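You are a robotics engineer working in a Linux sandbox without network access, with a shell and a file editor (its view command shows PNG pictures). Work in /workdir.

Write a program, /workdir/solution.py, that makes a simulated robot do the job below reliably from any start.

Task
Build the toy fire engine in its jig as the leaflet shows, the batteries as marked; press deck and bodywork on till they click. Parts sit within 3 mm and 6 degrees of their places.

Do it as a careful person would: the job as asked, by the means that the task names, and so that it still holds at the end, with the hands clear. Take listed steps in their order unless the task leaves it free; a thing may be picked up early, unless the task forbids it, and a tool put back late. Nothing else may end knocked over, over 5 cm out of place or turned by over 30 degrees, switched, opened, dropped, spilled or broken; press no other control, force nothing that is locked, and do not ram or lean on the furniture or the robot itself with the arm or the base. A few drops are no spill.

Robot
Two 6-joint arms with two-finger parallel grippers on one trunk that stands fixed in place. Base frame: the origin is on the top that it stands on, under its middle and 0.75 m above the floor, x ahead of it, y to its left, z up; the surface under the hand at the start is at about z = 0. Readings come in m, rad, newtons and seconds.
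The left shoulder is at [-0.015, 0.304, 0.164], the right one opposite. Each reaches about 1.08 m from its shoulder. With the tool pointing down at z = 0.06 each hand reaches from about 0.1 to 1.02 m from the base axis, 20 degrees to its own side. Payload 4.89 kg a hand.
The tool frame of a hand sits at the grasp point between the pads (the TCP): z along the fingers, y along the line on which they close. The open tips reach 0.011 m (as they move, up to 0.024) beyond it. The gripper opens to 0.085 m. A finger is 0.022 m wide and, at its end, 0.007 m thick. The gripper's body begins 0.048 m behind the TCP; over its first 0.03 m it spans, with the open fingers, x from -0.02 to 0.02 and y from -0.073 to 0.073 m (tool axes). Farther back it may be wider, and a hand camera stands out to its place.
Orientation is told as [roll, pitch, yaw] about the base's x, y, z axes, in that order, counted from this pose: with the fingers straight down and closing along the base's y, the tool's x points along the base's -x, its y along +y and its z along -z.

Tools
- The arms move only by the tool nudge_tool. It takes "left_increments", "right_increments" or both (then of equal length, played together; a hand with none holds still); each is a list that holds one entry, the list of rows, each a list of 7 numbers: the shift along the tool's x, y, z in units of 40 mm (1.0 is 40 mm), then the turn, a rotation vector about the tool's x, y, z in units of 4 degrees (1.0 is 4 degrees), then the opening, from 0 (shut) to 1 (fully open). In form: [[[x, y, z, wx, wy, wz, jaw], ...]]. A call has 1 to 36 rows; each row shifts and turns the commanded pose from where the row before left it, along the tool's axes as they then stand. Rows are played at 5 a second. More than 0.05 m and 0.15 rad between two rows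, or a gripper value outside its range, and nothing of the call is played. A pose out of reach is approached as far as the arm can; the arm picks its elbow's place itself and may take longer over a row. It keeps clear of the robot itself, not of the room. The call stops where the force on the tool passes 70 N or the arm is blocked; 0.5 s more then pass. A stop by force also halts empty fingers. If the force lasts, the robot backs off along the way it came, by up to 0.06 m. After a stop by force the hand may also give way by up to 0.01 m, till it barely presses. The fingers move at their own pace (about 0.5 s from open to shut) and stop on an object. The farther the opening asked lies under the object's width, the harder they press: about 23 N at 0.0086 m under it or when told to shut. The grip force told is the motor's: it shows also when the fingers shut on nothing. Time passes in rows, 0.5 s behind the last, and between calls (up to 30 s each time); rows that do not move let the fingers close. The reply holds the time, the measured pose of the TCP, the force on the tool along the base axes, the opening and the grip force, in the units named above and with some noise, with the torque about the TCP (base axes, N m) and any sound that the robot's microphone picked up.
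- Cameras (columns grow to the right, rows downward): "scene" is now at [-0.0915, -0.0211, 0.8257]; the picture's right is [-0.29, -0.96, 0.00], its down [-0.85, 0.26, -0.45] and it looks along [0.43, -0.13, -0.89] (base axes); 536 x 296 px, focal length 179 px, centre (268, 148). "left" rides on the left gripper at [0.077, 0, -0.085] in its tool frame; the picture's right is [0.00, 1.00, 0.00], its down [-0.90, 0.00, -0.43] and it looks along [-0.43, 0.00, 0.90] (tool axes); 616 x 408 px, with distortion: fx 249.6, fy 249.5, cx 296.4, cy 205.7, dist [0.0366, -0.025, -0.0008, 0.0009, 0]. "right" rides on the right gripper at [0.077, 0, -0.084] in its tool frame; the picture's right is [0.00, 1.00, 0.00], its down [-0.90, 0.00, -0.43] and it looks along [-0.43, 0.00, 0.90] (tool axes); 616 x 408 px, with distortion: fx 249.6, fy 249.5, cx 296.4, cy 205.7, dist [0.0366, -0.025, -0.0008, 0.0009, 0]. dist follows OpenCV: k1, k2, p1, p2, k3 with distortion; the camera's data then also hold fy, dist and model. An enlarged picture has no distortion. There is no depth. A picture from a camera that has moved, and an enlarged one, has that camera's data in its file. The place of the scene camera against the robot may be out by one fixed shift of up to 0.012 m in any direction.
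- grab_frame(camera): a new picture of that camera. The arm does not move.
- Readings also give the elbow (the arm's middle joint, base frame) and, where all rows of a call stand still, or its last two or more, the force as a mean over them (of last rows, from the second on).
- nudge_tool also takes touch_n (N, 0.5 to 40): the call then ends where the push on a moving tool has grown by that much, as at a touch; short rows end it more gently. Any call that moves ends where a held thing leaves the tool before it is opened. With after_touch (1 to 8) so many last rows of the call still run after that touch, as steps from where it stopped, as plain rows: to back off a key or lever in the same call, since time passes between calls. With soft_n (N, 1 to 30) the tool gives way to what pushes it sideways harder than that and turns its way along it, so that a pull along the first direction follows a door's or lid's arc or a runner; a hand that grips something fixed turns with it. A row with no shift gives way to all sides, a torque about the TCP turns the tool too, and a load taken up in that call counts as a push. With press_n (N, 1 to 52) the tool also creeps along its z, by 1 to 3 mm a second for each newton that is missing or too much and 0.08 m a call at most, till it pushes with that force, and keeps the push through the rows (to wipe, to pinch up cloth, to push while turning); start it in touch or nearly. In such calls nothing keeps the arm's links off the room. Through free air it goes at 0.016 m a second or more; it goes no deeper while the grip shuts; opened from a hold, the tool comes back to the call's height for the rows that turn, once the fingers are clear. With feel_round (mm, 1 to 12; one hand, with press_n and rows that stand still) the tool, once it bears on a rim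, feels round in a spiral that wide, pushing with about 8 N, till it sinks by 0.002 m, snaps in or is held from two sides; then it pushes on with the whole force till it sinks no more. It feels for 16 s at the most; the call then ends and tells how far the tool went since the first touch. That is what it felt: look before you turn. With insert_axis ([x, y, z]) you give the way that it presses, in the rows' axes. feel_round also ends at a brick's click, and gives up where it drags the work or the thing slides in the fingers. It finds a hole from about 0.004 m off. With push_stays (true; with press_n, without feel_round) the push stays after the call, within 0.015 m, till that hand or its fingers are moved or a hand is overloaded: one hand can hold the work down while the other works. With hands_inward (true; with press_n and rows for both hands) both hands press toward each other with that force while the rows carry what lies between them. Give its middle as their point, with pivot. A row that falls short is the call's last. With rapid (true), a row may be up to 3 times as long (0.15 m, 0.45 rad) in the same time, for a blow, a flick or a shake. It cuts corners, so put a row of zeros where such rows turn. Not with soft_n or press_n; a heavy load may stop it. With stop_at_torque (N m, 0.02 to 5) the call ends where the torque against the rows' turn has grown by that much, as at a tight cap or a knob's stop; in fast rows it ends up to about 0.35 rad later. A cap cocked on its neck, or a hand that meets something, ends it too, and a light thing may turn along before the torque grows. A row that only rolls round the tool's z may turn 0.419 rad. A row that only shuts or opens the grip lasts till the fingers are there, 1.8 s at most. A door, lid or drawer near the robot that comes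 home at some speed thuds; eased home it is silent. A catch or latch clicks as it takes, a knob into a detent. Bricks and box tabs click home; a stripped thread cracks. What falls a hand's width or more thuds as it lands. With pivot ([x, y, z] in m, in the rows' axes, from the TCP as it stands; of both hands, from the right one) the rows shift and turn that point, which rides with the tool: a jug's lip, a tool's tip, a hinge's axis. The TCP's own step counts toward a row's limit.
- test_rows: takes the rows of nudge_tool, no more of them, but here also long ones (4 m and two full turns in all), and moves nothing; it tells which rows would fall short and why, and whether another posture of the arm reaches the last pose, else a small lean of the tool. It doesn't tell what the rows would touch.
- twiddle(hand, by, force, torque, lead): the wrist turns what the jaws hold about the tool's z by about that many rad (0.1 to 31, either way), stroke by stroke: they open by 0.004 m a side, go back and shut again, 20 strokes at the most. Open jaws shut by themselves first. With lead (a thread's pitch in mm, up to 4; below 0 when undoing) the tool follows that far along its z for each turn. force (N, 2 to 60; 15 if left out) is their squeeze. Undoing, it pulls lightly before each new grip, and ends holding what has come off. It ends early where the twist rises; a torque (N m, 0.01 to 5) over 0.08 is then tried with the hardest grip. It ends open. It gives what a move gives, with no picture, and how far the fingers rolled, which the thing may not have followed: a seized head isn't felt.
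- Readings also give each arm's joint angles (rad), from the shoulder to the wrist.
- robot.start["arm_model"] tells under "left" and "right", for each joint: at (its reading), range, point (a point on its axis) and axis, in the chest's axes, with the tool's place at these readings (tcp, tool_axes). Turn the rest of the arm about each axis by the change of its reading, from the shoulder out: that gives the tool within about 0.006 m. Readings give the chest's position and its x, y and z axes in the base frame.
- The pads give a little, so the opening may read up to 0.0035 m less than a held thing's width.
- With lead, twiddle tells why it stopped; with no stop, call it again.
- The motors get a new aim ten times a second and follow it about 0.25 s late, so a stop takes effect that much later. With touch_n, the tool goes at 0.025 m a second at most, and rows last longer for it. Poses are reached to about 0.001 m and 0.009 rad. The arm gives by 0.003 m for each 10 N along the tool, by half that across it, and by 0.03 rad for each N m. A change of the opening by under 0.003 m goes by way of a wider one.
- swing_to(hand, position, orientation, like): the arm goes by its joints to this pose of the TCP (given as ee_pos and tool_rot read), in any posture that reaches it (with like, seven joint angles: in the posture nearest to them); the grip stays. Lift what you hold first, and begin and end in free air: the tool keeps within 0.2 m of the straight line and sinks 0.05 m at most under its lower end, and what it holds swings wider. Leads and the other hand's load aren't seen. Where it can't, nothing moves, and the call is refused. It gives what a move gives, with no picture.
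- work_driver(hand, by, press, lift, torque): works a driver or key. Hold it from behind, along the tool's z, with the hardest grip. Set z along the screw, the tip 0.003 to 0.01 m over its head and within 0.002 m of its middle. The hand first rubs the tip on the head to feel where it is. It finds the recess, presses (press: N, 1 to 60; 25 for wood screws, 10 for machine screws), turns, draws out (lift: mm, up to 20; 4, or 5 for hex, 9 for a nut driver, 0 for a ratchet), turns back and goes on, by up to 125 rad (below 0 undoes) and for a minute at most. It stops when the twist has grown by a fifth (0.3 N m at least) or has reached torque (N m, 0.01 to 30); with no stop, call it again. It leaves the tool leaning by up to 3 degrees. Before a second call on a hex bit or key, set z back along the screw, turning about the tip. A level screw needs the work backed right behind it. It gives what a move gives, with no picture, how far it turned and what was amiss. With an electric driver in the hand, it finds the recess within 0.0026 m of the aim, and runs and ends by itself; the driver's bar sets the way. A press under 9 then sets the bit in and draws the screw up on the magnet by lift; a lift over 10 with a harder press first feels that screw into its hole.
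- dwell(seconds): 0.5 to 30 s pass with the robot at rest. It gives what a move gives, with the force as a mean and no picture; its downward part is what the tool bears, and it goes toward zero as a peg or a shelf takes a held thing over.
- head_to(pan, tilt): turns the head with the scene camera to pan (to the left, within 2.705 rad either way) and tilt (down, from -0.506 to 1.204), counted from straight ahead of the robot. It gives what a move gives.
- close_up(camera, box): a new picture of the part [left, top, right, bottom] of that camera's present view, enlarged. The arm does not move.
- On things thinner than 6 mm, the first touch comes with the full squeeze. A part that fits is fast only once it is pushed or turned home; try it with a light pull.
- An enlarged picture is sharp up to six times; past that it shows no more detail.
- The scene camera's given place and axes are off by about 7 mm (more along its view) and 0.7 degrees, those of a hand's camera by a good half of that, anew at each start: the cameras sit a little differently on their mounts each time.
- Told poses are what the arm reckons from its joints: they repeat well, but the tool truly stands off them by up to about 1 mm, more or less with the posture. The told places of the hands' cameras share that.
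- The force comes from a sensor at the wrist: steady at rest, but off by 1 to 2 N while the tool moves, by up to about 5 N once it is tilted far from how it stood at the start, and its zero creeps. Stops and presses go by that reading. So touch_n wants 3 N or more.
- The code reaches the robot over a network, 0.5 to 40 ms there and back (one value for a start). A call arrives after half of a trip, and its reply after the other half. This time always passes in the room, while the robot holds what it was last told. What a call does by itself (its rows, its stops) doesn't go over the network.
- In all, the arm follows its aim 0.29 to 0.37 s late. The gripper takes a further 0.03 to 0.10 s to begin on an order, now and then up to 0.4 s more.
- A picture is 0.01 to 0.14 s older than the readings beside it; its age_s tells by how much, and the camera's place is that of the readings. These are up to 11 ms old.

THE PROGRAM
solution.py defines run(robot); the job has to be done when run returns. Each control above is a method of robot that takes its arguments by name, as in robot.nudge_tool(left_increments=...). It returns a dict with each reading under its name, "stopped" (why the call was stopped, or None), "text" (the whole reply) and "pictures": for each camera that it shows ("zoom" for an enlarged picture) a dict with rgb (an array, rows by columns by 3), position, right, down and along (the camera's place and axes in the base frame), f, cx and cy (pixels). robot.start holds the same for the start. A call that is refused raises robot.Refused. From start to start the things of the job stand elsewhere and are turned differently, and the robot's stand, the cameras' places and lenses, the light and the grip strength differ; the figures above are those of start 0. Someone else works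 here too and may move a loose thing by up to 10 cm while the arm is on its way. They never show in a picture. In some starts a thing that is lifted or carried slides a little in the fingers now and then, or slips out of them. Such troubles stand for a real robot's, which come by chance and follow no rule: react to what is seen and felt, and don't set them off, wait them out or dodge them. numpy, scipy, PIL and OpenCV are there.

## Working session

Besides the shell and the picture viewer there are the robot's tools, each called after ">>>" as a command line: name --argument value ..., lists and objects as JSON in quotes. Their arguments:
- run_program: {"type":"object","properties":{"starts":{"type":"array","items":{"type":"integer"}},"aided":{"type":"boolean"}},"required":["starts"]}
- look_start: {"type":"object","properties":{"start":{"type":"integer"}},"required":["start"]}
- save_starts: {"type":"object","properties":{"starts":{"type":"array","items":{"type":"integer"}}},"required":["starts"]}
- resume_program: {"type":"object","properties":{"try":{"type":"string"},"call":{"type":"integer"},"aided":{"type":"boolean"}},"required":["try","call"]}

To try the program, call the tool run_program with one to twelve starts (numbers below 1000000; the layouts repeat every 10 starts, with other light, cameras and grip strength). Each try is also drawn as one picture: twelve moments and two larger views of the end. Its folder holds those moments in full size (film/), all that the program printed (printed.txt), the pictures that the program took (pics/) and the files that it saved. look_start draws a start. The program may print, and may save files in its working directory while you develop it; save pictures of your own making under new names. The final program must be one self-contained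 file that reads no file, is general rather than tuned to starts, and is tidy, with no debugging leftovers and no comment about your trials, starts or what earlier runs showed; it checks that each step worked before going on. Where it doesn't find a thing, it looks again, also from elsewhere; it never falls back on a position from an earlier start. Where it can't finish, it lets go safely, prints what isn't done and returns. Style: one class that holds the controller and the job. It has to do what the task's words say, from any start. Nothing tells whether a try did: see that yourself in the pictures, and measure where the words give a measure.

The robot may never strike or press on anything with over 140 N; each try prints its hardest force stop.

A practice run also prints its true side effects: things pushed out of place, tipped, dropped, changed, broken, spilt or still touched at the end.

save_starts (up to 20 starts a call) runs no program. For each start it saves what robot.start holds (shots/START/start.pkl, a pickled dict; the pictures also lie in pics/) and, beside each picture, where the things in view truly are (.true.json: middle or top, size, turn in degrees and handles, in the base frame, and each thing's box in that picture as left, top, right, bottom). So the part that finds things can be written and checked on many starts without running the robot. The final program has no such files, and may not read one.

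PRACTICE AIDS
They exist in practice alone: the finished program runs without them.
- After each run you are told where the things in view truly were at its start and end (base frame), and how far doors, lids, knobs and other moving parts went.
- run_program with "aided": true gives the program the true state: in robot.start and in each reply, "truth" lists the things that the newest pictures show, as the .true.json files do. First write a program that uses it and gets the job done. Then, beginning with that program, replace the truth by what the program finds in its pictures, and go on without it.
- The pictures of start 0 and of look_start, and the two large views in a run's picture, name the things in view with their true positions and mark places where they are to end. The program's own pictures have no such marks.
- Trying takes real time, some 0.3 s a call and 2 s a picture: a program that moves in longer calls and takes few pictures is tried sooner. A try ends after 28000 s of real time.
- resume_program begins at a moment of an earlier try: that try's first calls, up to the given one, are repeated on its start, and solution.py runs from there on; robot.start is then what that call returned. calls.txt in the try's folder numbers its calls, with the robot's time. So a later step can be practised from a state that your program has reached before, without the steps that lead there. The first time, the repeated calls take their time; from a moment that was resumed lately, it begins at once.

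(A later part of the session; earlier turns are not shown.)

```bash
cd /workdir; ls; wc -l src/*.py; ls runs | tail -20
```

```text
dev
pics
runs
shots
solution.py
src
src_bak1
src_bak2
src_bak3
start0
  154 src/a_geom.py
  143 src/b_parts.py
  192 src/c_vision.py
  262 src/d_find.py
  303 src/e_arm.py
  446 src/f_job.py
  328 src/g_do.py
 1828 total
014_start1
014_start3
014_start4
014_start5
014_start6
014_start7
014_start9
015_start4
016_start4
017_start4
018_start4
019_start111
019_start112
019_start113
019_start114
019_start115
019_start117
019_start118
019_start119
state_000.pkl
```

```bash
cd /workdir; cat src/a_geom.py src/b_parts.py
```

```text
import itertools
from copy import copy
from functools import lru_cache
from types import SimpleNamespace as Record

import cv2
import numpy as np
from numpy.linalg import inv, norm
from scipy.optimize import least_squares
from scipy.spatial import ConvexHull
from scipy.spatial.transform import Rotation

MM = 1e-3
PI = np.pi
QUARTER = np.array([[0, 1], [-1, 0]])


# ---------------------------------------------------------------- poses (4 x 4 matrices)

def pose(xyz=(0, 0, 0), turn=(0, 0, 0)):
    m = np.eye(4)
    m[:3, :3] = cv2.Rodrigues(np.array(turn, float))[0]
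    m[:3, 3] = xyz
    return m


def twist(six):
    return pose(six[:3], six[3:])


def flat(x=0., y=0., z=0., yaw=0.):
    return pose((x, y, z), (0, 0, yaw))


def moved(m, points):
    return np.asarray(points) @ m[:3, :3].T + m[:3, 3]


def turn_of(m):
    return cv2.Rodrigues(np.ascontiguousarray(m[:3, :3]))[0].ravel()


def yaw_of(m):
    """Heading of a part or of the tool, told by its y axis."""
    return np.arctan2(-m[0, 1], m[1, 1])


def wrap(angle):
    return (angle + PI) % (2 * PI) - PI


def shifted(m, xyz):
    return pose(xyz) @ m


def between(a, b, share):
    return shifted(a @ pose(turn=turn_of(inv(a) @ b) * share), (b - a)[:3, 3] * share)


# ---------------------------------------------------------------- shapes from convex solids (mm)

def block(x0, x1, y0, y1, z0, z1, bevel=0., drop=None):
    """A box; its top edges are bevelled inward by bevel (one figure, or one for each side)."""
    b = np.broadcast_to(bevel, 4)
    drop = b.max() if drop is None else drop
    points = list(itertools.product((x0, x1), (y0, y1), (z0, z1 - drop)))
    if drop:
        points += itertools.product((x0 + b[0], x1 - b[1]), (y0 + b[2], y1 - b[3]), (z1,))
    return np.array(points, float)


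def rounded(x0, x1, y0, y1, z0, z1, c):
    """A box with all its edges chamfered by c."""
    corners = np.array(list(itertools.product((x0, x1), (y0, y1), (z0, z1))), float)
    inward = np.sign(corners.mean(0) - corners) * c
    return np.concatenate([corners + inward * (1 - axis) for axis in np.eye(3)])


def lathe(a, b, profile, axis='z', sides=24):
    """A turned solid round an axis through (a, b), from its (radius, height) profile."""
    t = np.arange(sides) * 2 * PI / sides
    points = np.concatenate([np.stack([a + r * np.cos(t), b + r * np.sin(t), np.full(sides, float(h))], 1)
                             for r, h in profile])
    return points[:, {'z': [0, 1, 2], 'y': [0, 2, 1], 'x': [2, 0, 1]}[axis]]


def peg(x, y, z0, z1, radius, tip=1.):
    return lathe(x, y, [(radius, z0), (radius, z1 - 1.5 * tip), (radius - tip, z1)], sides=18)


def mirrored(solid, x=False, y=False):
    return [solid * (sx, sy, 1) for sx in (1, -1)[:1 + x] for sy in (1, -1)[:1 + y]]


def along_edges(edges, spacing):
    return np.concatenate([np.linspace(a, b, int(norm(b - a) / spacing) + 2)[:-1] for a, b in edges])


def convex(corners, colour):
    """A convex solid (in m) with its face planes, its edges and the normals of the faces beside each edge."""
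    corners = corners * MM
    hull = ConvexHull(corners)
    eq = hull.equations
    pairs = [(i, j, k) for i, beside in enumerate(hull.neighbors) for j, k in enumerate(beside)
             if k > i and eq[i, :3] @ eq[k, :3] < .9999]
    return Record(corners=corners, colour=colour,
                  planes=eq[np.unique(np.round(eq, 5) + 0., axis=0, return_index=True)[1]],
                  edges=np.array([corners[np.delete(hull.simplices[i], j)] for i, j, _ in pairs]),
                  flanks=np.array([eq[[i, k], :3] for i, _, k in pairs]))


def shape(*groups):
    """A rigid thing from (colour, [corners of a convex solid in mm, ...]) groups."""
    solids = [convex(corners, colour) for colour, group in groups for corners in group]
    corners = np.concatenate([solid.corners for solid in solids])
    edges = np.concatenate([solid.edges for solid in solids])
    outline = np.concatenate([corners, along_edges(edges, 5 * MM)])
    return Record(solids=solids, corners=corners, low=corners.min(0), high=corners.max(0), edges=edges,
                  boxes=np.array([(solid.corners.min(0), solid.corners.max(0)) for solid in solids]),
                  flanks=np.concatenate([solid.flanks for solid in solids]),
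                  outline=outline[np.unique(np.round(outline / (4 * MM)), axis=0, return_index=True)[1]])


def middle_of(body, place):
    return moved(place, (body.low + body.high) / 2)


def joined(scene):
    """One shape from several (shape, pose)."""
    return shape(*[(solid.colour, [moved(place, solid.corners) / MM]) for body, place in scene
                   for solid in body.solids])


def within(points, low, high):
    return points[np.flatnonzero(cv2.inRange(points[None], low, high))]


def gap(points, scene, limit):
    """The least distance from the points to a scene of (shape, pose); limit where all are farther."""
    for body, place in scene:
        middle = middle_of(body, place)
        half = np.abs(place[:3, :3]) @ (body.high - body.low) / 2 + limit
        near = within(points, middle - half, middle + half)
        if not len(near):
            continue
        near = (near - place[:3, 3]) @ place[:3, :3]
        boxes = body.boxes + [[-limit], [limit]]
        for index in np.flatnonzero(((boxes[:, 0] < near.max(0)) & (boxes[:, 1] > near.min(0))).all(1)):
            planes, close = body.solids[index].planes, within(near, *boxes[index])
            limit = np.maximum((planes[:, :3] @ close.T + planes[:, 3:]).max(0),
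                               norm(close - np.clip(close, *body.boxes[index]), axis=1)).min(initial=limit)
            if not limit:
                return 0.
    return limit


# ---------------------------------------------------------------- the kit (mm; x is the front, z = 0 the underside)

MAT, CREAM, STEEL, WHITE = (105, 150, 122), (240, 232, 175), (150, 150, 150), (222, 222, 216)
GREY, DARK, CLOTH, BLACK, HOSE = (150, 152, 158), (85, 83, 84), (60, 56, 56), (38, 38, 38), (190, 185, 165)
GLOSS = (38, 38, 39)    # a black that turns white where it mirrors a lamp
RED, ORANGE, YELLOW, GREEN, BLUE = (195, 38, 38), (225, 115, 45), (230, 195, 45), (28, 125, 82), (35, 70, 200)

AXLES_X, BAY_X, BAY_Y, MARK_X, FLOOR = (-114, -42, 100), -77.5, 14, 15, 4


def chassis_solids():
    solids = [block(-123, 130, -25.1, 25.1, 0, FLOOR), block(-130, -123, -6, 25.1, 0, FLOOR),
              block(-130, -123, -25.1, -18, 0, FLOOR), peg(-122, 14, FLOOR, 29.7, 3), peg(119, 0, FLOOR, 29.7, 3),
              block(-31.7, -28.7, -10, 10, FLOOR, 10, (.3, 1, .3, .3), 1.5),
              block(86.7, 89.7, -10, 10, FLOOR, 10, (1, .3, .3, .3), 1.5)]
    one_side = [block(-130, 130, 25.1, 28, 0, 8.8),
                *[block(x0, x1, y, y + 3, FLOOR, 10, (.3, .3, 1, .3), 1.5)
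                  for x0, x1, y in ((-28, -5, 13.7), (32, 48, 13.7), (53, 86, 10.7))],
                block(BAY_X - 25, BAY_X + 25, BAY_Y + 7.6, BAY_Y + 10.5, FLOOR, 8.8, (.3, .3, 1, .3), 1.5),
                block(BAY_X - 25, BAY_X + 25, BAY_Y - 10.6, BAY_Y - 7.7, FLOOR, 8.8, (.3, .3, .3, 1), 1.5),
                block(BAY_X + 25.7, BAY_X + 28.7, BAY_Y - 8, BAY_Y + 8, FLOOR, 15.9, (1, .3, .3, .3), 1.5),
                block(BAY_X - 28.7, BAY_X - 25.7, BAY_Y - 8, BAY_Y + 8, FLOOR, 15.9, (.3, 1, .3, .3), 1.5)]
    for x in AXLES_X:
        one_side += [block(x - 7, x + 7, 19, 24.4, FLOOR, 10.4),
                     block(x - 7, x - 2.3, 19, 24.4, FLOOR, 21.2, (.5, 2.2, 1.3, 1.3), 2.2),
                     block(x + 2.3, x + 7, 19, 24.4, FLOOR, 21.2, (2.2, .5, 1.3, 1.3), 2.2)]
    return solids + [half for solid in one_side for half in mirrored(solid, y=True)]


def spot(x, y, z, radius):
    """The mouth of a hole in a level face."""
    return lathe(x, y, [(radius, z), (radius, z + .1)])


SHAPES = dict(
    jig=shape(
        (CREAM, [block(-158, 158, -52, 52, 0, 7.3), block(-130.7, 130.7, -24.2, 24.2, 7, 22, 1),
                 block(-130.7, -123.7, -17.2, -6.9, 21, 29, (0, 1.5, 1.5, 1.5), 3),
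                 *mirrored(block(130.9, 139, -20, 20, 7, 29, (3, 1, 1.5, 1.5), 3), x=True),
                 *mirrored(block(-18, -6, 28.7, 36.8, 7, 29.3, (1.5, 1.5, 3, 0), 3), y=True),
                 *mirrored(block(62, 74, 28.7, 36.8, 7, 29.3, (1.5, 1.5, 3, 0), 3), y=True)]),
        (STEEL, mirrored(lathe(148.3, 41, [(5.7, 7), (5.7, 8.5)]), True, True))),
    chassis=shape(
        (DARK, chassis_solids()),
        (WHITE, [bar for x in (BAY_X - MARK_X, BAY_X + MARK_X)
                 for bar in mirrored(block(x - 4.7, x + 4.7, BAY_Y - 1.1, BAY_Y + 1.1, FLOOR, FLOOR + .1), y=True)])),
    axle=shape(
        (BLACK, mirrored(lathe(0, 21.7, [(19.7, 29), (21.7, 31), (21.7, 41), (19.7, 43)], 'y', 32), y=True)),
        (WHITE, [lathe(0, 21.7, [(5.6, -10.2), (5.6, 10.2)], 'y')]),
        (STEEL, [lathe(0, 21.7, [(1.5, -29), (1.5, 29)], 'y', 18),
                 *mirrored(lathe(0, 21.7, [(13.4, 43), (13.4, 43.3)], 'y'), y=True)])),
    battery=shape(
        (GREEN, [lathe(0, 7, [(7, -24.7), (7, 9.9)], 'x')]),
        (WHITE, [lathe(0, 7, [(7, 9.9), (7, 23.7)], 'x')]),
        (STEEL, [lathe(0, 7, [(5.6, -24.9), (5.6, -24.7)], 'x'), lathe(0, 7, [(2.7, 23.7), (2.7, 25)], 'x')])),
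    gearbox=shape((GLOSS, [block(-57, 21, -12.8, 12.8, 0, 21.4, 1), block(21, 57, -9.8, 9.8, 0, 21.4, 1)])),
    deck=shape(
        (GREY, [block(-130, 130, -28, 28, 0, 21), block(71.6, 127.2, -25.1, 25.1, 21, 27.3, 1.5),
                peg(-52, 0, 21, 28.5, 3), peg(48.4, 0, 21, 28.5, 3),
                *mirrored(peg(-110.5, 14.5, 21, 35, 2.5), y=True), *mirrored(peg(88.8, 11, 27.3, 32.7, 2.5), y=True)]),
        (WHITE, [block(130, 136, -28, 28, 2, 12, 1)]),
        (BLACK, [spot(-122, 14, 21, 3.2)])),
    reel=shape(
        (ORANGE, [lathe(0, 0, [(13, 0), (13, 2)], sides=32), lathe(0, 0, [(13, 17.6), (13, 19.6)], sides=32)]),
        (HOSE, [lathe(0, 0, [(12.3, 2), (12.3, 17.6)], sides=32)]),
        (BLACK, [spot(0, 0, 19.6, 3.2), spot(0, 0, -.1, 3.2)])),
    seat=shape((CLOTH, [rounded(-11, 11, -20, 20, 0, 9.4, 1), rounded(-11, 11, -20, 20, 9.4, 15, 2),
                        rounded(-11, -4, -20, 20, 13, 33, 2)])),
    tank=shape(
        (RED, [block(-71, 71, -28, 28, 0, 44, 1), peg(-59, 0, 44, 51, 2.5), peg(-41, 0, 44, 51, 2.5)]),
        (WHITE, [block(54, 60, -13, 13, 44, 58)])),
    cab=shape((RED, [block(-31, 31, -28, 28, 0, 52, 1.5), *mirrored(peg(13, 13, 52, 58.5, 2.5), y=True)])),
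    turntable=shape((YELLOW, [lathe(0, 0, [(19, 0), (19, 13.2), (18.2, 14)], sides=32), peg(-6, 0, 14, 21, 2.5),
                              peg(9, 0, 14, 21, 2.5), block(-18, -14.5, -8, 8, 14, 24, .8)])),
    lightbar=shape(
        (BLUE, [rounded(-7, 7, -22, 22, 0, 8.2, 1), rounded(-7, 7, -22, 22, 8.2, 15, 2.5)]),
        (WHITE, [block(-7.2, 7.2, -4, 4, 8.2, 15.3)])),
    ladder=shape(
        (WHITE, [block(-82, -51, -13, 13, 0, 12), *mirrored(block(-51, 82, 9.9, 13, 0, 12), y=True),
                 *[block(x - 1.5, x + 1.5, -9.9, 9.9, 0, 3.5) for x in range(-40, 78, 13)]]),
        (DARK, [spot(-74, 0, 12, 3), spot(-59, 0, 12, 3)])))


# ---------------------------------------------------------------- the leaflet

def step(name, on, x, y, z, entry, click=False):
    """A part's place on the one that carries it; entry is how far above that place it first meets a guide."""
    return Record(name=name, kind=name.split()[-1], on=on, seat=flat(x * MM, y * MM, z * MM), entry=entry * MM,
                  click=click)


STEPS = [step('chassis', 'jig', 0, 0, 22, 7.3),
         *[step(name + ' axle', 'chassis', x, 0, -9.8, 10.8) for name, x in zip(('rear', 'middle', 'front'), AXLES_X)],
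         step('left battery', 'chassis', BAY_X, BAY_Y, FLOOR, 11.9),
         step('right battery', 'chassis', BAY_X, -BAY_Y, FLOOR, 11.9),
         step('gearbox', 'chassis', 29, 0, FLOOR, 6),
         step('deck', 'chassis', 0, 0, 9, 21, click=True),
         step('left reel', 'deck', -110.5, 14.5, 21, 14), step('right reel', 'deck', -110.5, -14.5, 21, 14),
         step('seat', 'deck', 88.8, 0, 27.3, 5.4),
         step('tank', 'deck', -7, 0, 21, 7.5, click=True), step('cab', 'deck', 99, 0, 21, 39.3, click=True),
         step('turntable', 'tank', -50, 0, 44, 7, click=True), step('lightbar', 'cab', 13, 0, 52, 6.5, click=True),
         step('ladder', 'turntable', 68, 0, 14, 7, click=True)]

# Where each kind of part is pressed, to click it home or to feel how it sits, and the opening that takes the
# fingers past what it carries (mm).
TOPS = dict(chassis=[(-12, 0, FLOOR, 0), (68, 0, FLOOR, 0)], axle=[(0, 36, 43.4, 0), (0, -36, 43.4, 0)],
            battery=[(-10, 0, 14, 0), (10, 0, 14, 0)], gearbox=[(-40, 0, 21.4, 0), (40, 0, 21.4, 0)],
            deck=[(0, 0, 21, 0), (143, 0, 12, 0)], reel=[(0, 0, 19.6, 0)], seat=[(-7.5, 0, 33, 0)],
            tank=[(0, 0, 44, 30)], cab=[(-10, 0, 52, 30)], turntable=[(1, 0, 14, 30)], lightbar=[(0, 0, 15.3, 0)],
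            ladder=[(-66, 0, 12, 0)])

# (turn that leaves a part as it is, cost of gripping it so)
ALIKE = dict(
    axle=[(flat(yaw=flip) @ flat(z=.0217) @ pose(turn=(0, spin, 0)) @ flat(z=-.0217), 6 * spin ** 2 + abs(spin))
          for flip in (0, PI) for spin in np.radians([0, 15, -15, 30, -30])],
    reel=[(flat(yaw=k * PI / 6), 0) for k in range(12)], lightbar=[(flat(), 0), (flat(yaw=PI), 0)])

# The ways up in which a part may come to lie: upright, on its back, on its sides and on its ends.
WAYS_UP = [pose(turn=PI / 2 * np.array(quarters))
           for quarters in ((0, 0, 0), (2, 0, 0), (1, 0, 0), (-1, 0, 0), (0, 1, 0), (0, -1, 0))]


def tidied(kind, place):
    """The pose with a rolling part's top turned up, and with a part that lies flat on the mat set exactly so."""
    body = SHAPES[kind]
    middle = pose(middle_of(body, flat()))
    if kind in ('axle', 'battery'):
        axis = np.eye(3)[int(kind == 'axle')]
        up = place[2, :3]
        place = place @ middle @ pose(turn=axis * np.arctan2(np.cross((0, 0, 1), up) @ axis, up[2])) @ inv(middle)
    if kind == 'reel' and place[2, 2] < 0:
        place = place @ middle @ WAYS_UP[1] @ inv(middle)
    up = max(WAYS_UP, key=lambda way: way[2, :3] @ place[2, :3])[2, :3]
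    level = place @ middle @ pose(turn=np.cross(up, place[2, :3])) @ inv(middle)
    level = shifted(level, (0, 0, -moved(level, body.corners)[:, 2].min()))
    return level if misplaced(body, place, level) < 2.5 * MM else place


def misplaced(body, a, b):
    """How far the corners of a thing at one pose lie from those at another, at the most."""
    return norm(moved(a, body.corners) - moved(b, body.corners), axis=1).max()
```

```bash
cd /workdir; cat src/c_vision.py src/d_find.py
```

```text
# ---------------------------------------------------------------- fitting shapes to pictures

def tone(rgb):
    """Brightness and two hues on a log scale, so that steps do not depend on exposure or colour cast."""
    mix = np.array([[.33, 1.4, 0], [.34, -1.4, -.7], [.33, 0, .7]], np.float32)
    return np.log(np.asarray(rgb, np.float32) + 16) @ mix


def as_view(picture, mount=np.eye(4), hidden_by=()):
    """A picture without distortion and its camera's pose; mount corrects the pose that the robot tells."""
    rgb, f = np.asarray(picture['rgb']), picture['f']
    centre = np.array([picture['cx'], picture['cy']]) - .5
    if picture.get('dist') is not None:
        lens, pinhole = (np.array([[f, 0, centre[0]], [0, fy, centre[1]], [0, 0, 1]])
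                         for fy in (picture.get('fy', f), f))
        maps = cv2.initUndistortRectifyMap(lens, np.array(picture['dist']), None, pinhole, rgb.shape[1::-1],
                                           cv2.CV_32FC1)
        rgb = cv2.remap(rgb, *maps, cv2.INTER_LINEAR, borderMode=cv2.BORDER_REPLICATE)
    u, _, v = np.linalg.svd(np.array([picture['right'], picture['down'], picture['along']]).T)
    told = pose(picture['position'])
    told[:3, :3] = u @ v
    return Record(rgb=rgb, tone=cv2.GaussianBlur(tone(rgb), (0, 0), .7), f=f, centre=centre, told=told,
                  size=np.array(rgb.shape[1::-1]), camera=told @ mount, hidden_by=list(hidden_by))


def coarser(view, place, pixel):
    """The view shrunk till a pixel spans so many mm at place; never enlarged."""
    scale = norm(place[:3, 3] - view.camera[:3, 3]) / view.f / (pixel * MM)
    if scale > .9:
        return view
    small = cv2.resize(view.rgb, None, fx=scale, fy=scale, interpolation=cv2.INTER_AREA)
    return Record(**dict(vars(view), rgb=small, tone=cv2.GaussianBlur(tone(small), (0, 0), .6), f=view.f * scale,
                         centre=(view.centre + .5) * scale - .5, size=np.array(small.shape[1::-1])))


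def project(view, points):
    seen = moved(inv(view.camera), points)
    return view.f * seen[..., :2] / np.maximum(seen[..., 2:], 1e-3) + view.centre


def in_frame(view, pixels, border=3):
    return ((pixels >= border) & (pixels <= view.size - 1 - border)).all(-1)


def cast(view, scene, pixels):
    """Depth and expected colour at these pixels, in a scene of (shape, pose) on the mat."""
    rays = np.column_stack([(pixels - view.centre) / view.f, np.ones(len(pixels))])
    depth = np.full(len(rays), np.inf)
    colour = np.tile(np.array(MAT, float), (len(rays), 1))
    for body, place in scene:
        local = inv(place) @ view.camera
        way = rays @ local[:3, :3].T
        for solid in body.solids:
            seen = (solid.corners - local[:3, 3]) @ local[:3, :3]
            seen = seen[:, :2] / np.maximum(seen[:, 2:], 1e-3)
            near = np.flatnonzero(((rays[:, :2] >= seen.min(0)) & (rays[:, :2] <= seen.max(0))).all(1))
            if not len(near):
                continue
            normals = solid.planes[:, :3]
            slope = way[near] @ normals.T + 1e-12
            t = -(normals @ local[:3, 3] + solid.planes[:, 3]) / slope
            entry = np.where(slope < 0, t, -1)
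            face, entry = entry.argmax(1), entry.max(1)
            hit = (entry > 0) & (entry < np.where(slope > 0, t, np.inf).min(1)) & (entry < depth[near])
            depth[near[hit]] = entry[hit]
            shade = .55 + .45 * np.clip(normals[face[hit]] @ place[2, :3], -.3, 1)
            colour[near[hit]] = np.outer(shade, solid.colour)
    return depth, colour


def visible_edges(view, body, place, others=(), spacing=4.):
    """Points on the edges that the camera should see, each with its direction and its expected colour step."""
    a, b = body.edges.transpose(1, 0, 2)
    facing = np.einsum('ekj,ej->ek', body.flanks, moved(inv(place), view.camera[:3, 3]) - a) > 0
    sharp = body.flanks.prod(1).sum(1) < .92
    a, b = body.edges[(facing[:, 0] != facing[:, 1]) | (sharp & facing.all(1))].transpose(1, 0, 2)
    span = project(view, moved(place, b)) - project(view, moved(place, a))
    length = norm(span, axis=1) + 1e-9
    count = np.clip(np.round(length / spacing), 1, 300).astype(int)
    of = np.repeat(np.arange(len(a)), count)
    along = (np.arange(len(of)) - (np.cumsum(count) - count)[of] + .5) / count[of]
    points = a[of] + (b - a)[of] * along[:, None]
    pixels = project(view, moved(place, points))
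    depth = moved(inv(view.camera) @ place, points)[:, 2]
    inside = (depth > .03) & in_frame(view, pixels)
    of, points, pixels, depth = of[inside], points[inside], pixels[inside], depth[inside]
    across = (span / length[:, None])[of] @ QUARTER
    nearest, colour = cast(view, [(body, place), *others],
                           np.concatenate([pixels + k * across for k in (-.8, 0, .8)]))
    nearest = np.minimum(nearest.reshape(3, -1)[1], cast(view, view.hidden_by, pixels)[0])
    colour = tone(colour).reshape(3, -1, 3)
    step = colour[2] - colour[0]
    contrast = norm(step, axis=1)
    weight = np.minimum(1, length / count / spacing)[of] * np.minimum(1, contrast / .5)
    keep = (nearest > depth - .3 * MM) & (contrast > .15)
    ways = np.array([(1, 1, 1), (-.8, .8, .8)])[:1 + (body.solids[0].colour == GLOSS), None]
    return Record(points=points[keep], across=across[keep], weight=weight[keep],
                  steps=ways * step[keep] / contrast[keep, None])


def edge_profiles(view, edges, place, reach):
    """How strongly the picture steps as expected, at each whole pixel from -reach to reach across the edges."""
    line = (project(view, moved(place, edges.points))[:, None]
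            + np.arange(-reach - 1, reach + 2)[:, None] * edges.across[:, None])
    total = sum(cv2.remap(view.tone, (line + k * edges.across[:, None] @ QUARTER).astype(np.float32), None,
                          cv2.INTER_LINEAR, borderMode=cv2.BORDER_REPLICATE) for k in (-1.5, 0, 1.5))
    return np.einsum('nkc,snc->snk', total[:, 2:] - total[:, :-2], edges.steps).max(0) / 3


def edge_offsets(view, edges, place, reach):
    """For each edge point, how far off (pixels) the matching step lies and how clear it is (0 to 1)."""
    g = edge_profiles(view, edges, place, reach + 1)
    offsets = np.arange(-reach, reach + 1)
    left, mid, right = g[:, :-2], g[:, 1:-1], g[:, 2:]
    clear = np.where((mid >= left) & (mid > right) & (mid > .04), mid / (np.abs(mid) + .15), 0)
    at = np.arange(len(g)), (clear * np.exp(-(offsets / reach) ** 2)).argmax(1)
    fraction = .5 * (left - right)[at] / np.minimum((left - 2 * mid + right)[at], -1e-6)
    return offsets[at[1]] + np.clip(fraction, -1, 1), clear[at]


def edge_slopes(view, edges, place, frame):
    """Pixels that each edge point moves across its edge, for a shift along or a turn about the frame's axes."""
    seen, frame = moved(inv(view.camera) @ place, edges.points), inv(view.camera) @ frame
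    g = np.column_stack([edges.across, -(edges.across * seen[:, :2]).sum(1) / seen[:, 2]]) * view.f / seen[:, 2:]
    return np.hstack([g @ frame[:3, :3], np.cross(seen - frame[:3, 3], g) @ frame[:3, :3]])


def search(view, body, place, spans, others=(), pivot=np.eye(4)):
    """The best pose on a grid round place; spans are its half sizes along and about the pivot's axes."""
    view = coarser(view, place, 1.)
    edges = visible_edges(view, body, place, others)
    if len(edges.weight) < 8:
        return place
    slopes = edge_slopes(view, edges, place, place @ pivot)
    travel = np.abs(slopes).max(0) * spans
    steps = np.array(list(itertools.product(*[span * np.linspace(-1, 1, 2 * min(int(pixels / 1.5), 10) + 1)
                                              if pixels >= 1.5 else [0.] for span, pixels in zip(spans, travel)])))
    reach = int(travel.sum()) + 2
    g = np.maximum(edge_profiles(view, edges, place, reach), 0)
    g = cv2.blur(g / (g + .15), (3, 1)) * edges.weight[:, None]
    score = sum(row[np.round(steps @ slope).astype(int) + reach] for row, slope in zip(g, slopes))
    return place @ pivot @ twist(steps[np.argmax(score)]) @ inv(pivot)


def robust_step(slopes, offsets, weight, reach, spread, so_far):
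    """Least squares that ignores stray edges and keeps within the spread of where the fit began."""
    step, stiff = np.zeros(len(spread)), np.diag(1 / (np.array(spread, float) + 1e-7) ** 2)
    for _ in range(5):
        w = weight / (1 + ((offsets - slopes @ step) / (.6 * reach)) ** 2) ** 2
        step = np.linalg.solve(slopes.T @ (slopes * w[:, None]) + 4 * stiff,
                               slopes.T @ (w * offsets) - 4 * stiff @ so_far)
    return step


def fit(views, body, place, spread, others=(), pivot=np.eye(4), pixels=(1., .5, .25)):
    """The pose refined from coarse to fine, and the share of its edges that the pictures bear out."""
    so_far, shares = np.zeros(6), []
    for pixel in pixels:
        levels = [coarser(view, place, pixel) for view in views]
        levels = [(level, visible_edges(level, body, place, others)) for level in levels]
        levels = [(level, edges) for level, edges in levels if len(edges.weight) >= 8]
        if not levels:
            return place, 0.
        for reach in (3, 2, 2):
            found = [(*edge_offsets(level, edges, place, reach), edge_slopes(level, edges, place, place @ pivot),
                      edges.weight) for level, edges in levels]
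            offsets, clear, slopes, weight = map(np.concatenate, zip(*found))
            step = robust_step(slopes, offsets, weight * clear, reach, spread, so_far)
            so_far += step
            place = place @ pivot @ twist(step) @ inv(pivot)
        shares.append(np.average(clear * np.exp(-(offsets - slopes @ step) ** 2 / 2), weights=weight))
    return place, float(np.mean(shares))


def share_in_sight(view, body, place):
    points = moved(place, body.outline)
    pixels = project(view, points)
    clear = cast(view, view.hidden_by, pixels)[0] > moved(inv(view.camera), points)[:, 2]
    return np.mean(in_frame(view, pixels) & clear)


def solve_mount(seen, jig, doubt):
    """The camera's error on its mount and the jig's pose, from (told camera pose, jig as that camera saw it)."""
    def misfit(x):
        errors = [inv(jig @ flat(*x[6:8], 0, x[8])) @ told @ twist(x[:6]) @ local for told, local in seen]
        return np.concatenate([*[np.append(e[:3, 3] / (.5 * MM), turn_of(e) / (.015, .002, .001)) for e in errors],
                               x[:3] / .005, x[3:6] / .004, x[6:] / doubt])

    x = least_squares(misfit, np.zeros(9), x_scale=.01).x
    return twist(x[:6]), jig @ flat(*x[6:8], 0, x[8])


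# ---------------------------------------------------------------- finding things on the mat

# Tones against the mat's own: lit, in shade and in glare.
PALETTE = dict(
    mat=[(.15, 0, 0), (-.4, .01, 0), (-.8, .03, .01)],
    dark=[(-1.6, .22, .06), (-1.3, .34, .08), (-.8, .34, .08), (-.35, .34, .09)],
    pale=[(.2, .3, .09), (.65, .33, .07)],
    cream=[(.55, .37, -.06), (.1, .38, -.1)],
    brown=[(-.25, .7, -.15), (-.8, .7, -.12)],
    red=[(-.4, 1.9, .04), (.15, 1.1, .05), (-1, 1.5, .05)],
    orange=[(.1, 1.15, -.4), (-.35, 1.05, -.35), (.35, .85, -.2), (.5, .68, -.1)],
    yellow=[(.2, .55, -.52), (-.3, .5, -.5), (.5, .45, -.3)],
    green=[(-.45, -.9, -.1), (-.2, -.45, -.05), (-.9, -.5, -.05)],
    blue=[(-.4, -.45, .6), (0, -.15, .45), (-.9, -.1, .5), (.2, .05, .3)])

# For each kind, large ones first: the hues that it shows, the colour of its shape that shows them, and into how
# many headings a full turn is split when telling its front from its back.
LOOKS = dict(jig=('cream pale', CREAM, 2), tank=('red', RED, 2), deck=('pale', GREY, 2),
             chassis=('dark pale', DARK, 2), ladder=('pale', WHITE, 2), cab=('red', RED, 8),
             gearbox=('dark', GLOSS, 2), axle=('dark', BLACK, 1), battery=('green', GREEN, 2),
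             turntable=('yellow', YELLOW, 12), reel=('orange', ORANGE, 1), lightbar=('blue', BLUE, 3),
             seat=('dark', CLOTH, 10))

# The colours that may show as one hue.
TWINS = dict(dark=(DARK, BLACK, GLOSS, CLOTH), pale=(GREY, WHITE, STEEL, HOSE, CREAM, DARK, GLOSS))
REST = 5 * MM       # how high the batteries lie on their rests

CELL, BENCH_CORNER, BENCH_CELLS = 3 * MM, np.array([-.12, -1.35]), (290, 900)
BENCH = BENCH_CORNER + CELL * np.moveaxis(np.indices(BENCH_CELLS), 0, -1)


def silhouette(view, scene, colours=None):
    """1 where a scene of (shape, pose) shows in the picture, or shows these colours, and a little round it."""
    mask = np.zeros(view.size[::-1], np.uint8)
    solids = [(moved(place, np.concatenate([solid.corners, solid.edges.mean(1)])), solid.colour)
              for body, place in scene for solid in body.solids]
    for points, colour in sorted(solids, key=lambda solid: solid[0][:, 2].max()):
        points = points[moved(inv(view.camera), points)[:, 2] > .02]
        if len(points) > 2:
            cv2.fillConvexPoly(mask, cv2.convexHull(np.round(project(view, points)).astype(np.int32)),
                               int(colours is None or colour in colours))
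    return cv2.dilate(mask, np.ones((5, 5)))


def hue_shares(view):
    """For each hue of the palette, a picture of how far each pixel has it; all zero where no mat is in sight."""
    t = view.tone
    greenish = t[(t[..., 1] < -.2) & (t[..., 1] > -.6) & (t[..., 2] < 0)]
    if len(greenish) < .03 * t[..., 0].size:
        return {hue: np.zeros_like(t[..., 0]) for hue in PALETTE}
    t = t - np.median(greenish, 0)
    miss = {hue: np.min([(((t - shade) * (.35, 1, 1.6)).astype(np.float32) ** 2).sum(-1) for shade in shades], 0)
            for hue, shades in PALETTE.items()}
    least = np.min(list(miss.values()), 0)
    near = {hue: np.exp((least - value) / .015) for hue, value in miss.items()}
    seen = (1 - silhouette(view, view.hidden_by)) / sum(near.values())
    return {hue: share * seen for hue, share in near.items()}


def masked(view, scene):
    """The view without the hues of a scene of (shape, pose)."""
    rest = 1 - silhouette(view, scene)
    return Record(**dict(vars(view), shares={hue: share * rest for hue, share in view.shares.items()}))


def from_above(view, picture, height=0.):
    """A picture laid onto the bench's grid, true to scale for what lies at this height."""
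    cells = np.array([(0, CELL, BENCH_CORNER[0]), (CELL, 0, BENCH_CORNER[1]), (0, 0, height), (0, 0, 1)])
    lens = np.array([(view.f, 0, view.centre[0]), (0, view.f, view.centre[1]), (0, 0, 1)])
    return cv2.warpPerspective(picture.astype(np.float32), lens @ inv(view.camera)[:3] @ cells, BENCH_CELLS[::-1],
                               flags=cv2.INTER_LINEAR | cv2.WARP_INVERSE_MAP)


def footprint(scene):
    """The cells of the bench that a scene of (shape, pose) covers."""
    mask = np.zeros(BENCH_CELLS, np.uint8)
    for body, place in scene:
        for solid in body.solids:
            cells = (moved(place, solid.corners)[:, :2] - BENCH_CORNER)[:, ::-1] / CELL
            cv2.fillConvexPoly(mask, cv2.convexHull(np.round(cells).astype(np.int32)), 1)
    return mask > 0


def stencil(kind, place):
    """The kind's coloured outline from above, and a rim round it, on the bench's grid."""
    corners = [moved(place, solid.corners)[:, 1::-1] for solid in SHAPES[kind].solids
               if solid.colour == LOOKS[kind][1]]
    half = int(np.abs(np.concatenate(corners)).max() / CELL) + 6
    fine = np.zeros((4 * (2 * half + 1),) * 2, np.uint8)
    for points in corners:
        cv2.fillConvexPoly(fine, cv2.convexHull(np.round(4 * (points / CELL + half) + 1.5).astype(np.int32)), 1)
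    rim = cv2.dilate(fine, cv2.getStructuringElement(cv2.MORPH_ELLIPSE, (25, 25))) - fine
    masks = [cv2.resize(m.astype(np.float32), (2 * half + 1,) * 2, interpolation=cv2.INTER_AREA) for m in (fine, rim)]
    return [mask / mask.sum() for mask in masks]


def candidates(view, kind, known, zone, most=4):
    """(score, pose) within the zone where the hues suggest such a thing as it was laid out, the known ones aside."""
    body, hues, lie = SHAPES[kind], LOOKS[kind][0].split(), flat(z=REST * (kind == 'battery'))
    height = min(.7 * moved(lie, body.corners)[:, 2].max(), 7 * MM if kind == 'jig' else 1)
    new = 1 - silhouette(view, known)
    own = from_above(view, new * sum(view.shares[hue] for hue in hues), height)
    foreign = from_above(view, new * sum(share for hue, share in view.shares.items()
                                         if hue not in ('mat', 'cream', *hues)), height)
    left, top, width, depth = cv2.boundingRect(((own > .5) & zone).astype(np.uint8))
    if not width:
        return []
    crop = np.s_[max(top - 9, 0):top + depth + 9, max(left - 9, 0):left + width + 9]
    length = (body.high - body.low).max()
    count = int(np.clip(length / (7 * MM), 8, 36))
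    yaws = np.arange(count * (2 if kind == 'battery' else 1)) * PI / count
    scores = []
    for yaw in yaws:
        inside, rim = stencil(kind, flat(yaw=yaw) @ lie)
        scores.append(cv2.filter2D(own[crop], -1, inside, borderType=cv2.BORDER_CONSTANT)
                      - cv2.filter2D(.8 * own[crop] + .4 * foreign[crop], -1, rim, borderType=cv2.BORDER_CONSTANT))
    best, heading, points, found = np.max(scores, 0) * zone[crop], yaws[np.argmax(scores, 0)], BENCH[crop], []
    while len(found) < most and best.max() > .2:
        at = np.unravel_index(best.argmax(), best.shape)
        found.append((float(best[at]), flat(*points[at], 0, heading[at]) @ lie))
        best[norm(points - points[at], axis=-1) < .45 * length] = 0
    return found


def ranked(found, views, body, others):
    """Several (pose, quality) of a thing, first the one that accounts for the most edges in the pictures."""
    def evidence(place, quality):
        amount = sum(visible_edges(view, body, place, others).weight.sum() for view in views)
        return quality + max(quality - .3, 0) * amount

    return sorted(found, key=lambda entry: -evidence(*entry))


def rungs_off(kind, place):
    """The poses that look nearly the same as this one."""
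    return [place @ flat(x * MM) for x in (-26, -13, 13, 26) if kind == 'ladder']


def recognise(view, kind, place, others=(), shift=12 * MM, all_ways=True):
    """The pose near place at which a thing at rest fits the picture best, and how well (0 to 1)."""
    body, ways = SHAPES[kind], LOOKS[kind][2]
    turn = 0 if kind == 'reel' else min(PI / ways if ways > 2 else 1, .012 / (body.high - body.low).max() + .03)
    sway = .05 if kind == 'axle' else 0

    def refined(start, shift):
        upright = inv(start) @ flat(*start[:3, 3], yaw_of(start))
        start = search(view, body, start, (shift, shift, 0, 0, 0, turn * bool(shift)), others, upright)
        return fit([view], body, start, (5 * MM, 5 * MM, (2 if sway else .4) * MM, sway, 0, turn), others, upright)

    found = [refined(flat(*place[:3, 3], 2 * PI * way / ways) @ shifted(place, -place[:3, 3]), shift)
             for way in range(ways if all_ways else 1)]
    found += [refined(start, 0) for near, _ in found for start in rungs_off(kind, near)]
    return ranked(found, [view], body, others)[0]


def relief(scene):
    """For each cell of the bench, how high a scene of (shape, pose) stands there."""
    heights = np.zeros(BENCH_CELLS, np.float32)
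    solids = [moved(place, solid.corners) for body, place in scene for solid in body.solids]
    for points in sorted(solids, key=lambda points: points[:, 2].max()):
        cells = (points[:, :2] - BENCH_CORNER)[:, ::-1] / CELL
        cv2.fillConvexPoly(heights, cv2.convexHull(np.round(cells).astype(np.int32)), points[:, 2].max())
    return cv2.erode(heights, np.ones((3, 3)))


def sampled(picture, at):
    return cv2.remap(picture, at.astype(np.float32), None, cv2.INTER_LINEAR)


def locate(views, kind, known, zone, swarm=500):
    """(score, pose) for each way up: where a part that has fallen onto the bench or onto the known things would
    best account for the hues that these do not."""
    body, (hues, colour, _) = SHAPES[kind], LOOKS[kind]
    seen = [sum(view.shares.values()).astype(np.float32) for view in views]
    votes = [sum(view.shares[hue] * (2 - silhouette(view, known, TWINS.get(hue, (colour,))))
                 for hue in hues.split()).astype(np.float32) - whole for view, whole in zip(views, seen)]
    rng, heights, middle = np.random.default_rng(0), relief(known), middle_of(body, flat())
    coloured = along_edges(np.concatenate([s.edges for s in body.solids if s.colour == colour]), 2 * MM)
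    points = np.concatenate([rng.choice(coloured, 120), rng.choice(body.outline, 60)]) - middle

    def rest(points, xy):
        """The points let down onto the relief, and how high their origin then lies."""
        points = points + np.pad(xy, ((0, 0), (0, 1)))[:, None]
        z = (sampled(heights, (points[..., :2] - BENCH_CORNER)[..., ::-1] / CELL) - points[..., 2]).max(1)
        return points + z[:, None, None] * (0, 0, 1), z

    def agreement(points):
        at = [project(view, points) for view in views]
        return sum(map(sampled, votes, at)) / np.maximum(sum(map(sampled, seen, at)), 2)

    above = np.dstack([BENCH, heights + (body.high - body.low).min() / 2])
    odds = np.clip(cv2.blur(agreement(above), (3, 3)), 0, 1)[zone] ** 6 + 1e-12
    size, found = norm(body.high - body.low), []
    for way in WAYS_UP:
        xy = rng.choice(BENCH[zone], swarm, p=odds / odds.sum())
        turns = Rotation.from_euler('z', rng.uniform(0, 2 * PI, (swarm, 1))) * Rotation.from_matrix(way[:3, :3])
        for noise in np.geomspace(1, .08, 14):
            placed, z = rest(points @ turns.as_matrix().transpose(0, 2, 1), xy)
            score = agreement(placed[:, :120]).mean(1) - z
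            best = np.argsort(-score)[:swarm // 10]
            result = score[best[0]], pose((*xy[best[0]], z[best[0]]), turns[best[0]].as_rotvec()) @ pose(-middle)
            steps = rng.normal(size=(swarm, 5)) * noise * rng.random((swarm, 1))
            steps[:len(best)] = 0
            xy = xy[np.tile(best, 10)] + steps[:, :2] * size / 6
            turns = Rotation.from_rotvec(steps[:, 2:] * (.25, .25, .4)) * turns[np.tile(best, 10)]
        found.append(result)
    return found


def settle(views, kind, place, others, pixels):
    """The pose near place at which a part fits the pictures best, free to lie at any tilt; and how well."""
    body = SHAPES[kind]
    turn = min(.015 / norm(body.high - body.low), .3)
    return fit(views, body, place, (6 * MM, 6 * MM, 6 * MM, .15, turn, turn), others, pose(middle_of(body, flat())),
               pixels)


def best_fit(views, kind, guesses, others):
    """The best fit to the pictures, and its quality, among these poses and the same ones turned round."""
    body, ways = SHAPES[kind], LOOKS[kind][2]
    starts = [pose(middle) @ flat(yaw=2 * PI * way / ways) @ pose(-middle) @ place for place in guesses
              for middle in [middle_of(body, place)] for way in range(ways)]
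    rough = ranked([settle(views, kind, start, others, (3, 1.5)) for start in starts], views, body, others)
    starts = [start for place, _ in rough[:4] for start in (place, *rungs_off(kind, place))]
    return ranked([settle(views, kind, start, others, (1, .5, .25)) for start in starts], views, body, others)[0]


def smoothed(cells, how, size):
    return cv2.morphologyEx(cells.astype(np.uint8), how, np.ones((size, size))) > 0


def fixtures(views, known, zone):
    """What stands on the bench besides the known things, as one shape; and the cells that are free of it."""
    bare, vacant, brown, cream, filled = np.zeros((5, *BENCH_CELLS), bool)
    for view in views:
        mine = silhouette(view, known)
        bare |= from_above(view, view.shares['mat']) > .5
        vacant |= from_above(view, np.maximum(view.shares['mat'], mine)) > .5
        brown |= from_above(view, view.shares['brown']) > .5
        cream |= from_above(view, view.shares['cream'] * (1 - silhouette(view, known, (CREAM, YELLOW, HOSE)))) > .5
        filled |= from_above(view, sum(view.shares.values()) * (1 - mine)) > .5
    rests = smoothed(smoothed(cream & ~bare, cv2.MORPH_CLOSE, 9), cv2.MORPH_OPEN, 7)
    vacant &= ~rests
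    solids, x, y = [], BENCH[:, 0, 0] / MM, BENCH[0, :, 1] / MM
    behind = np.zeros(BENCH_CELLS, bool)
    for column in range(0, BENCH_CELLS[1], 6):
        strip = np.s_[column:column + 6]
        blocked = np.convolve(vacant[:, strip].mean(1) < .7, np.ones(15))[14:] > 14
        row = np.argmax((blocked & (x > 500)) | (x > 690))
        behind[row - 2:, strip] = True
        lean = 0 if brown[row:row + 8, strip].mean() > .3 else 60
        solids.append(block(x[row], 800, y[column], y[column] + 18, 0, 270 if lean else 160, (lean, 0, 0, 0),
                            269 if lean else 0))
    things = smoothed((filled | rests) & ~vacant & ~behind & zone, cv2.MORPH_OPEN, 4)
    count, labels = cv2.connectedComponents(things.astype(np.uint8))
    for label in range(1, count):
        outline = cv2.convexHull(np.float32(BENCH[labels == label] / MM))[:, 0]
        top = 7.8 if rests[labels == label].mean() > .4 else 45
        solids.append(np.array([(*corner, z) for corner in outline for z in (0, top)], float))
    return shape((GREY, solids)), smoothed(vacant, cv2.MORPH_CLOSE, 4)
```

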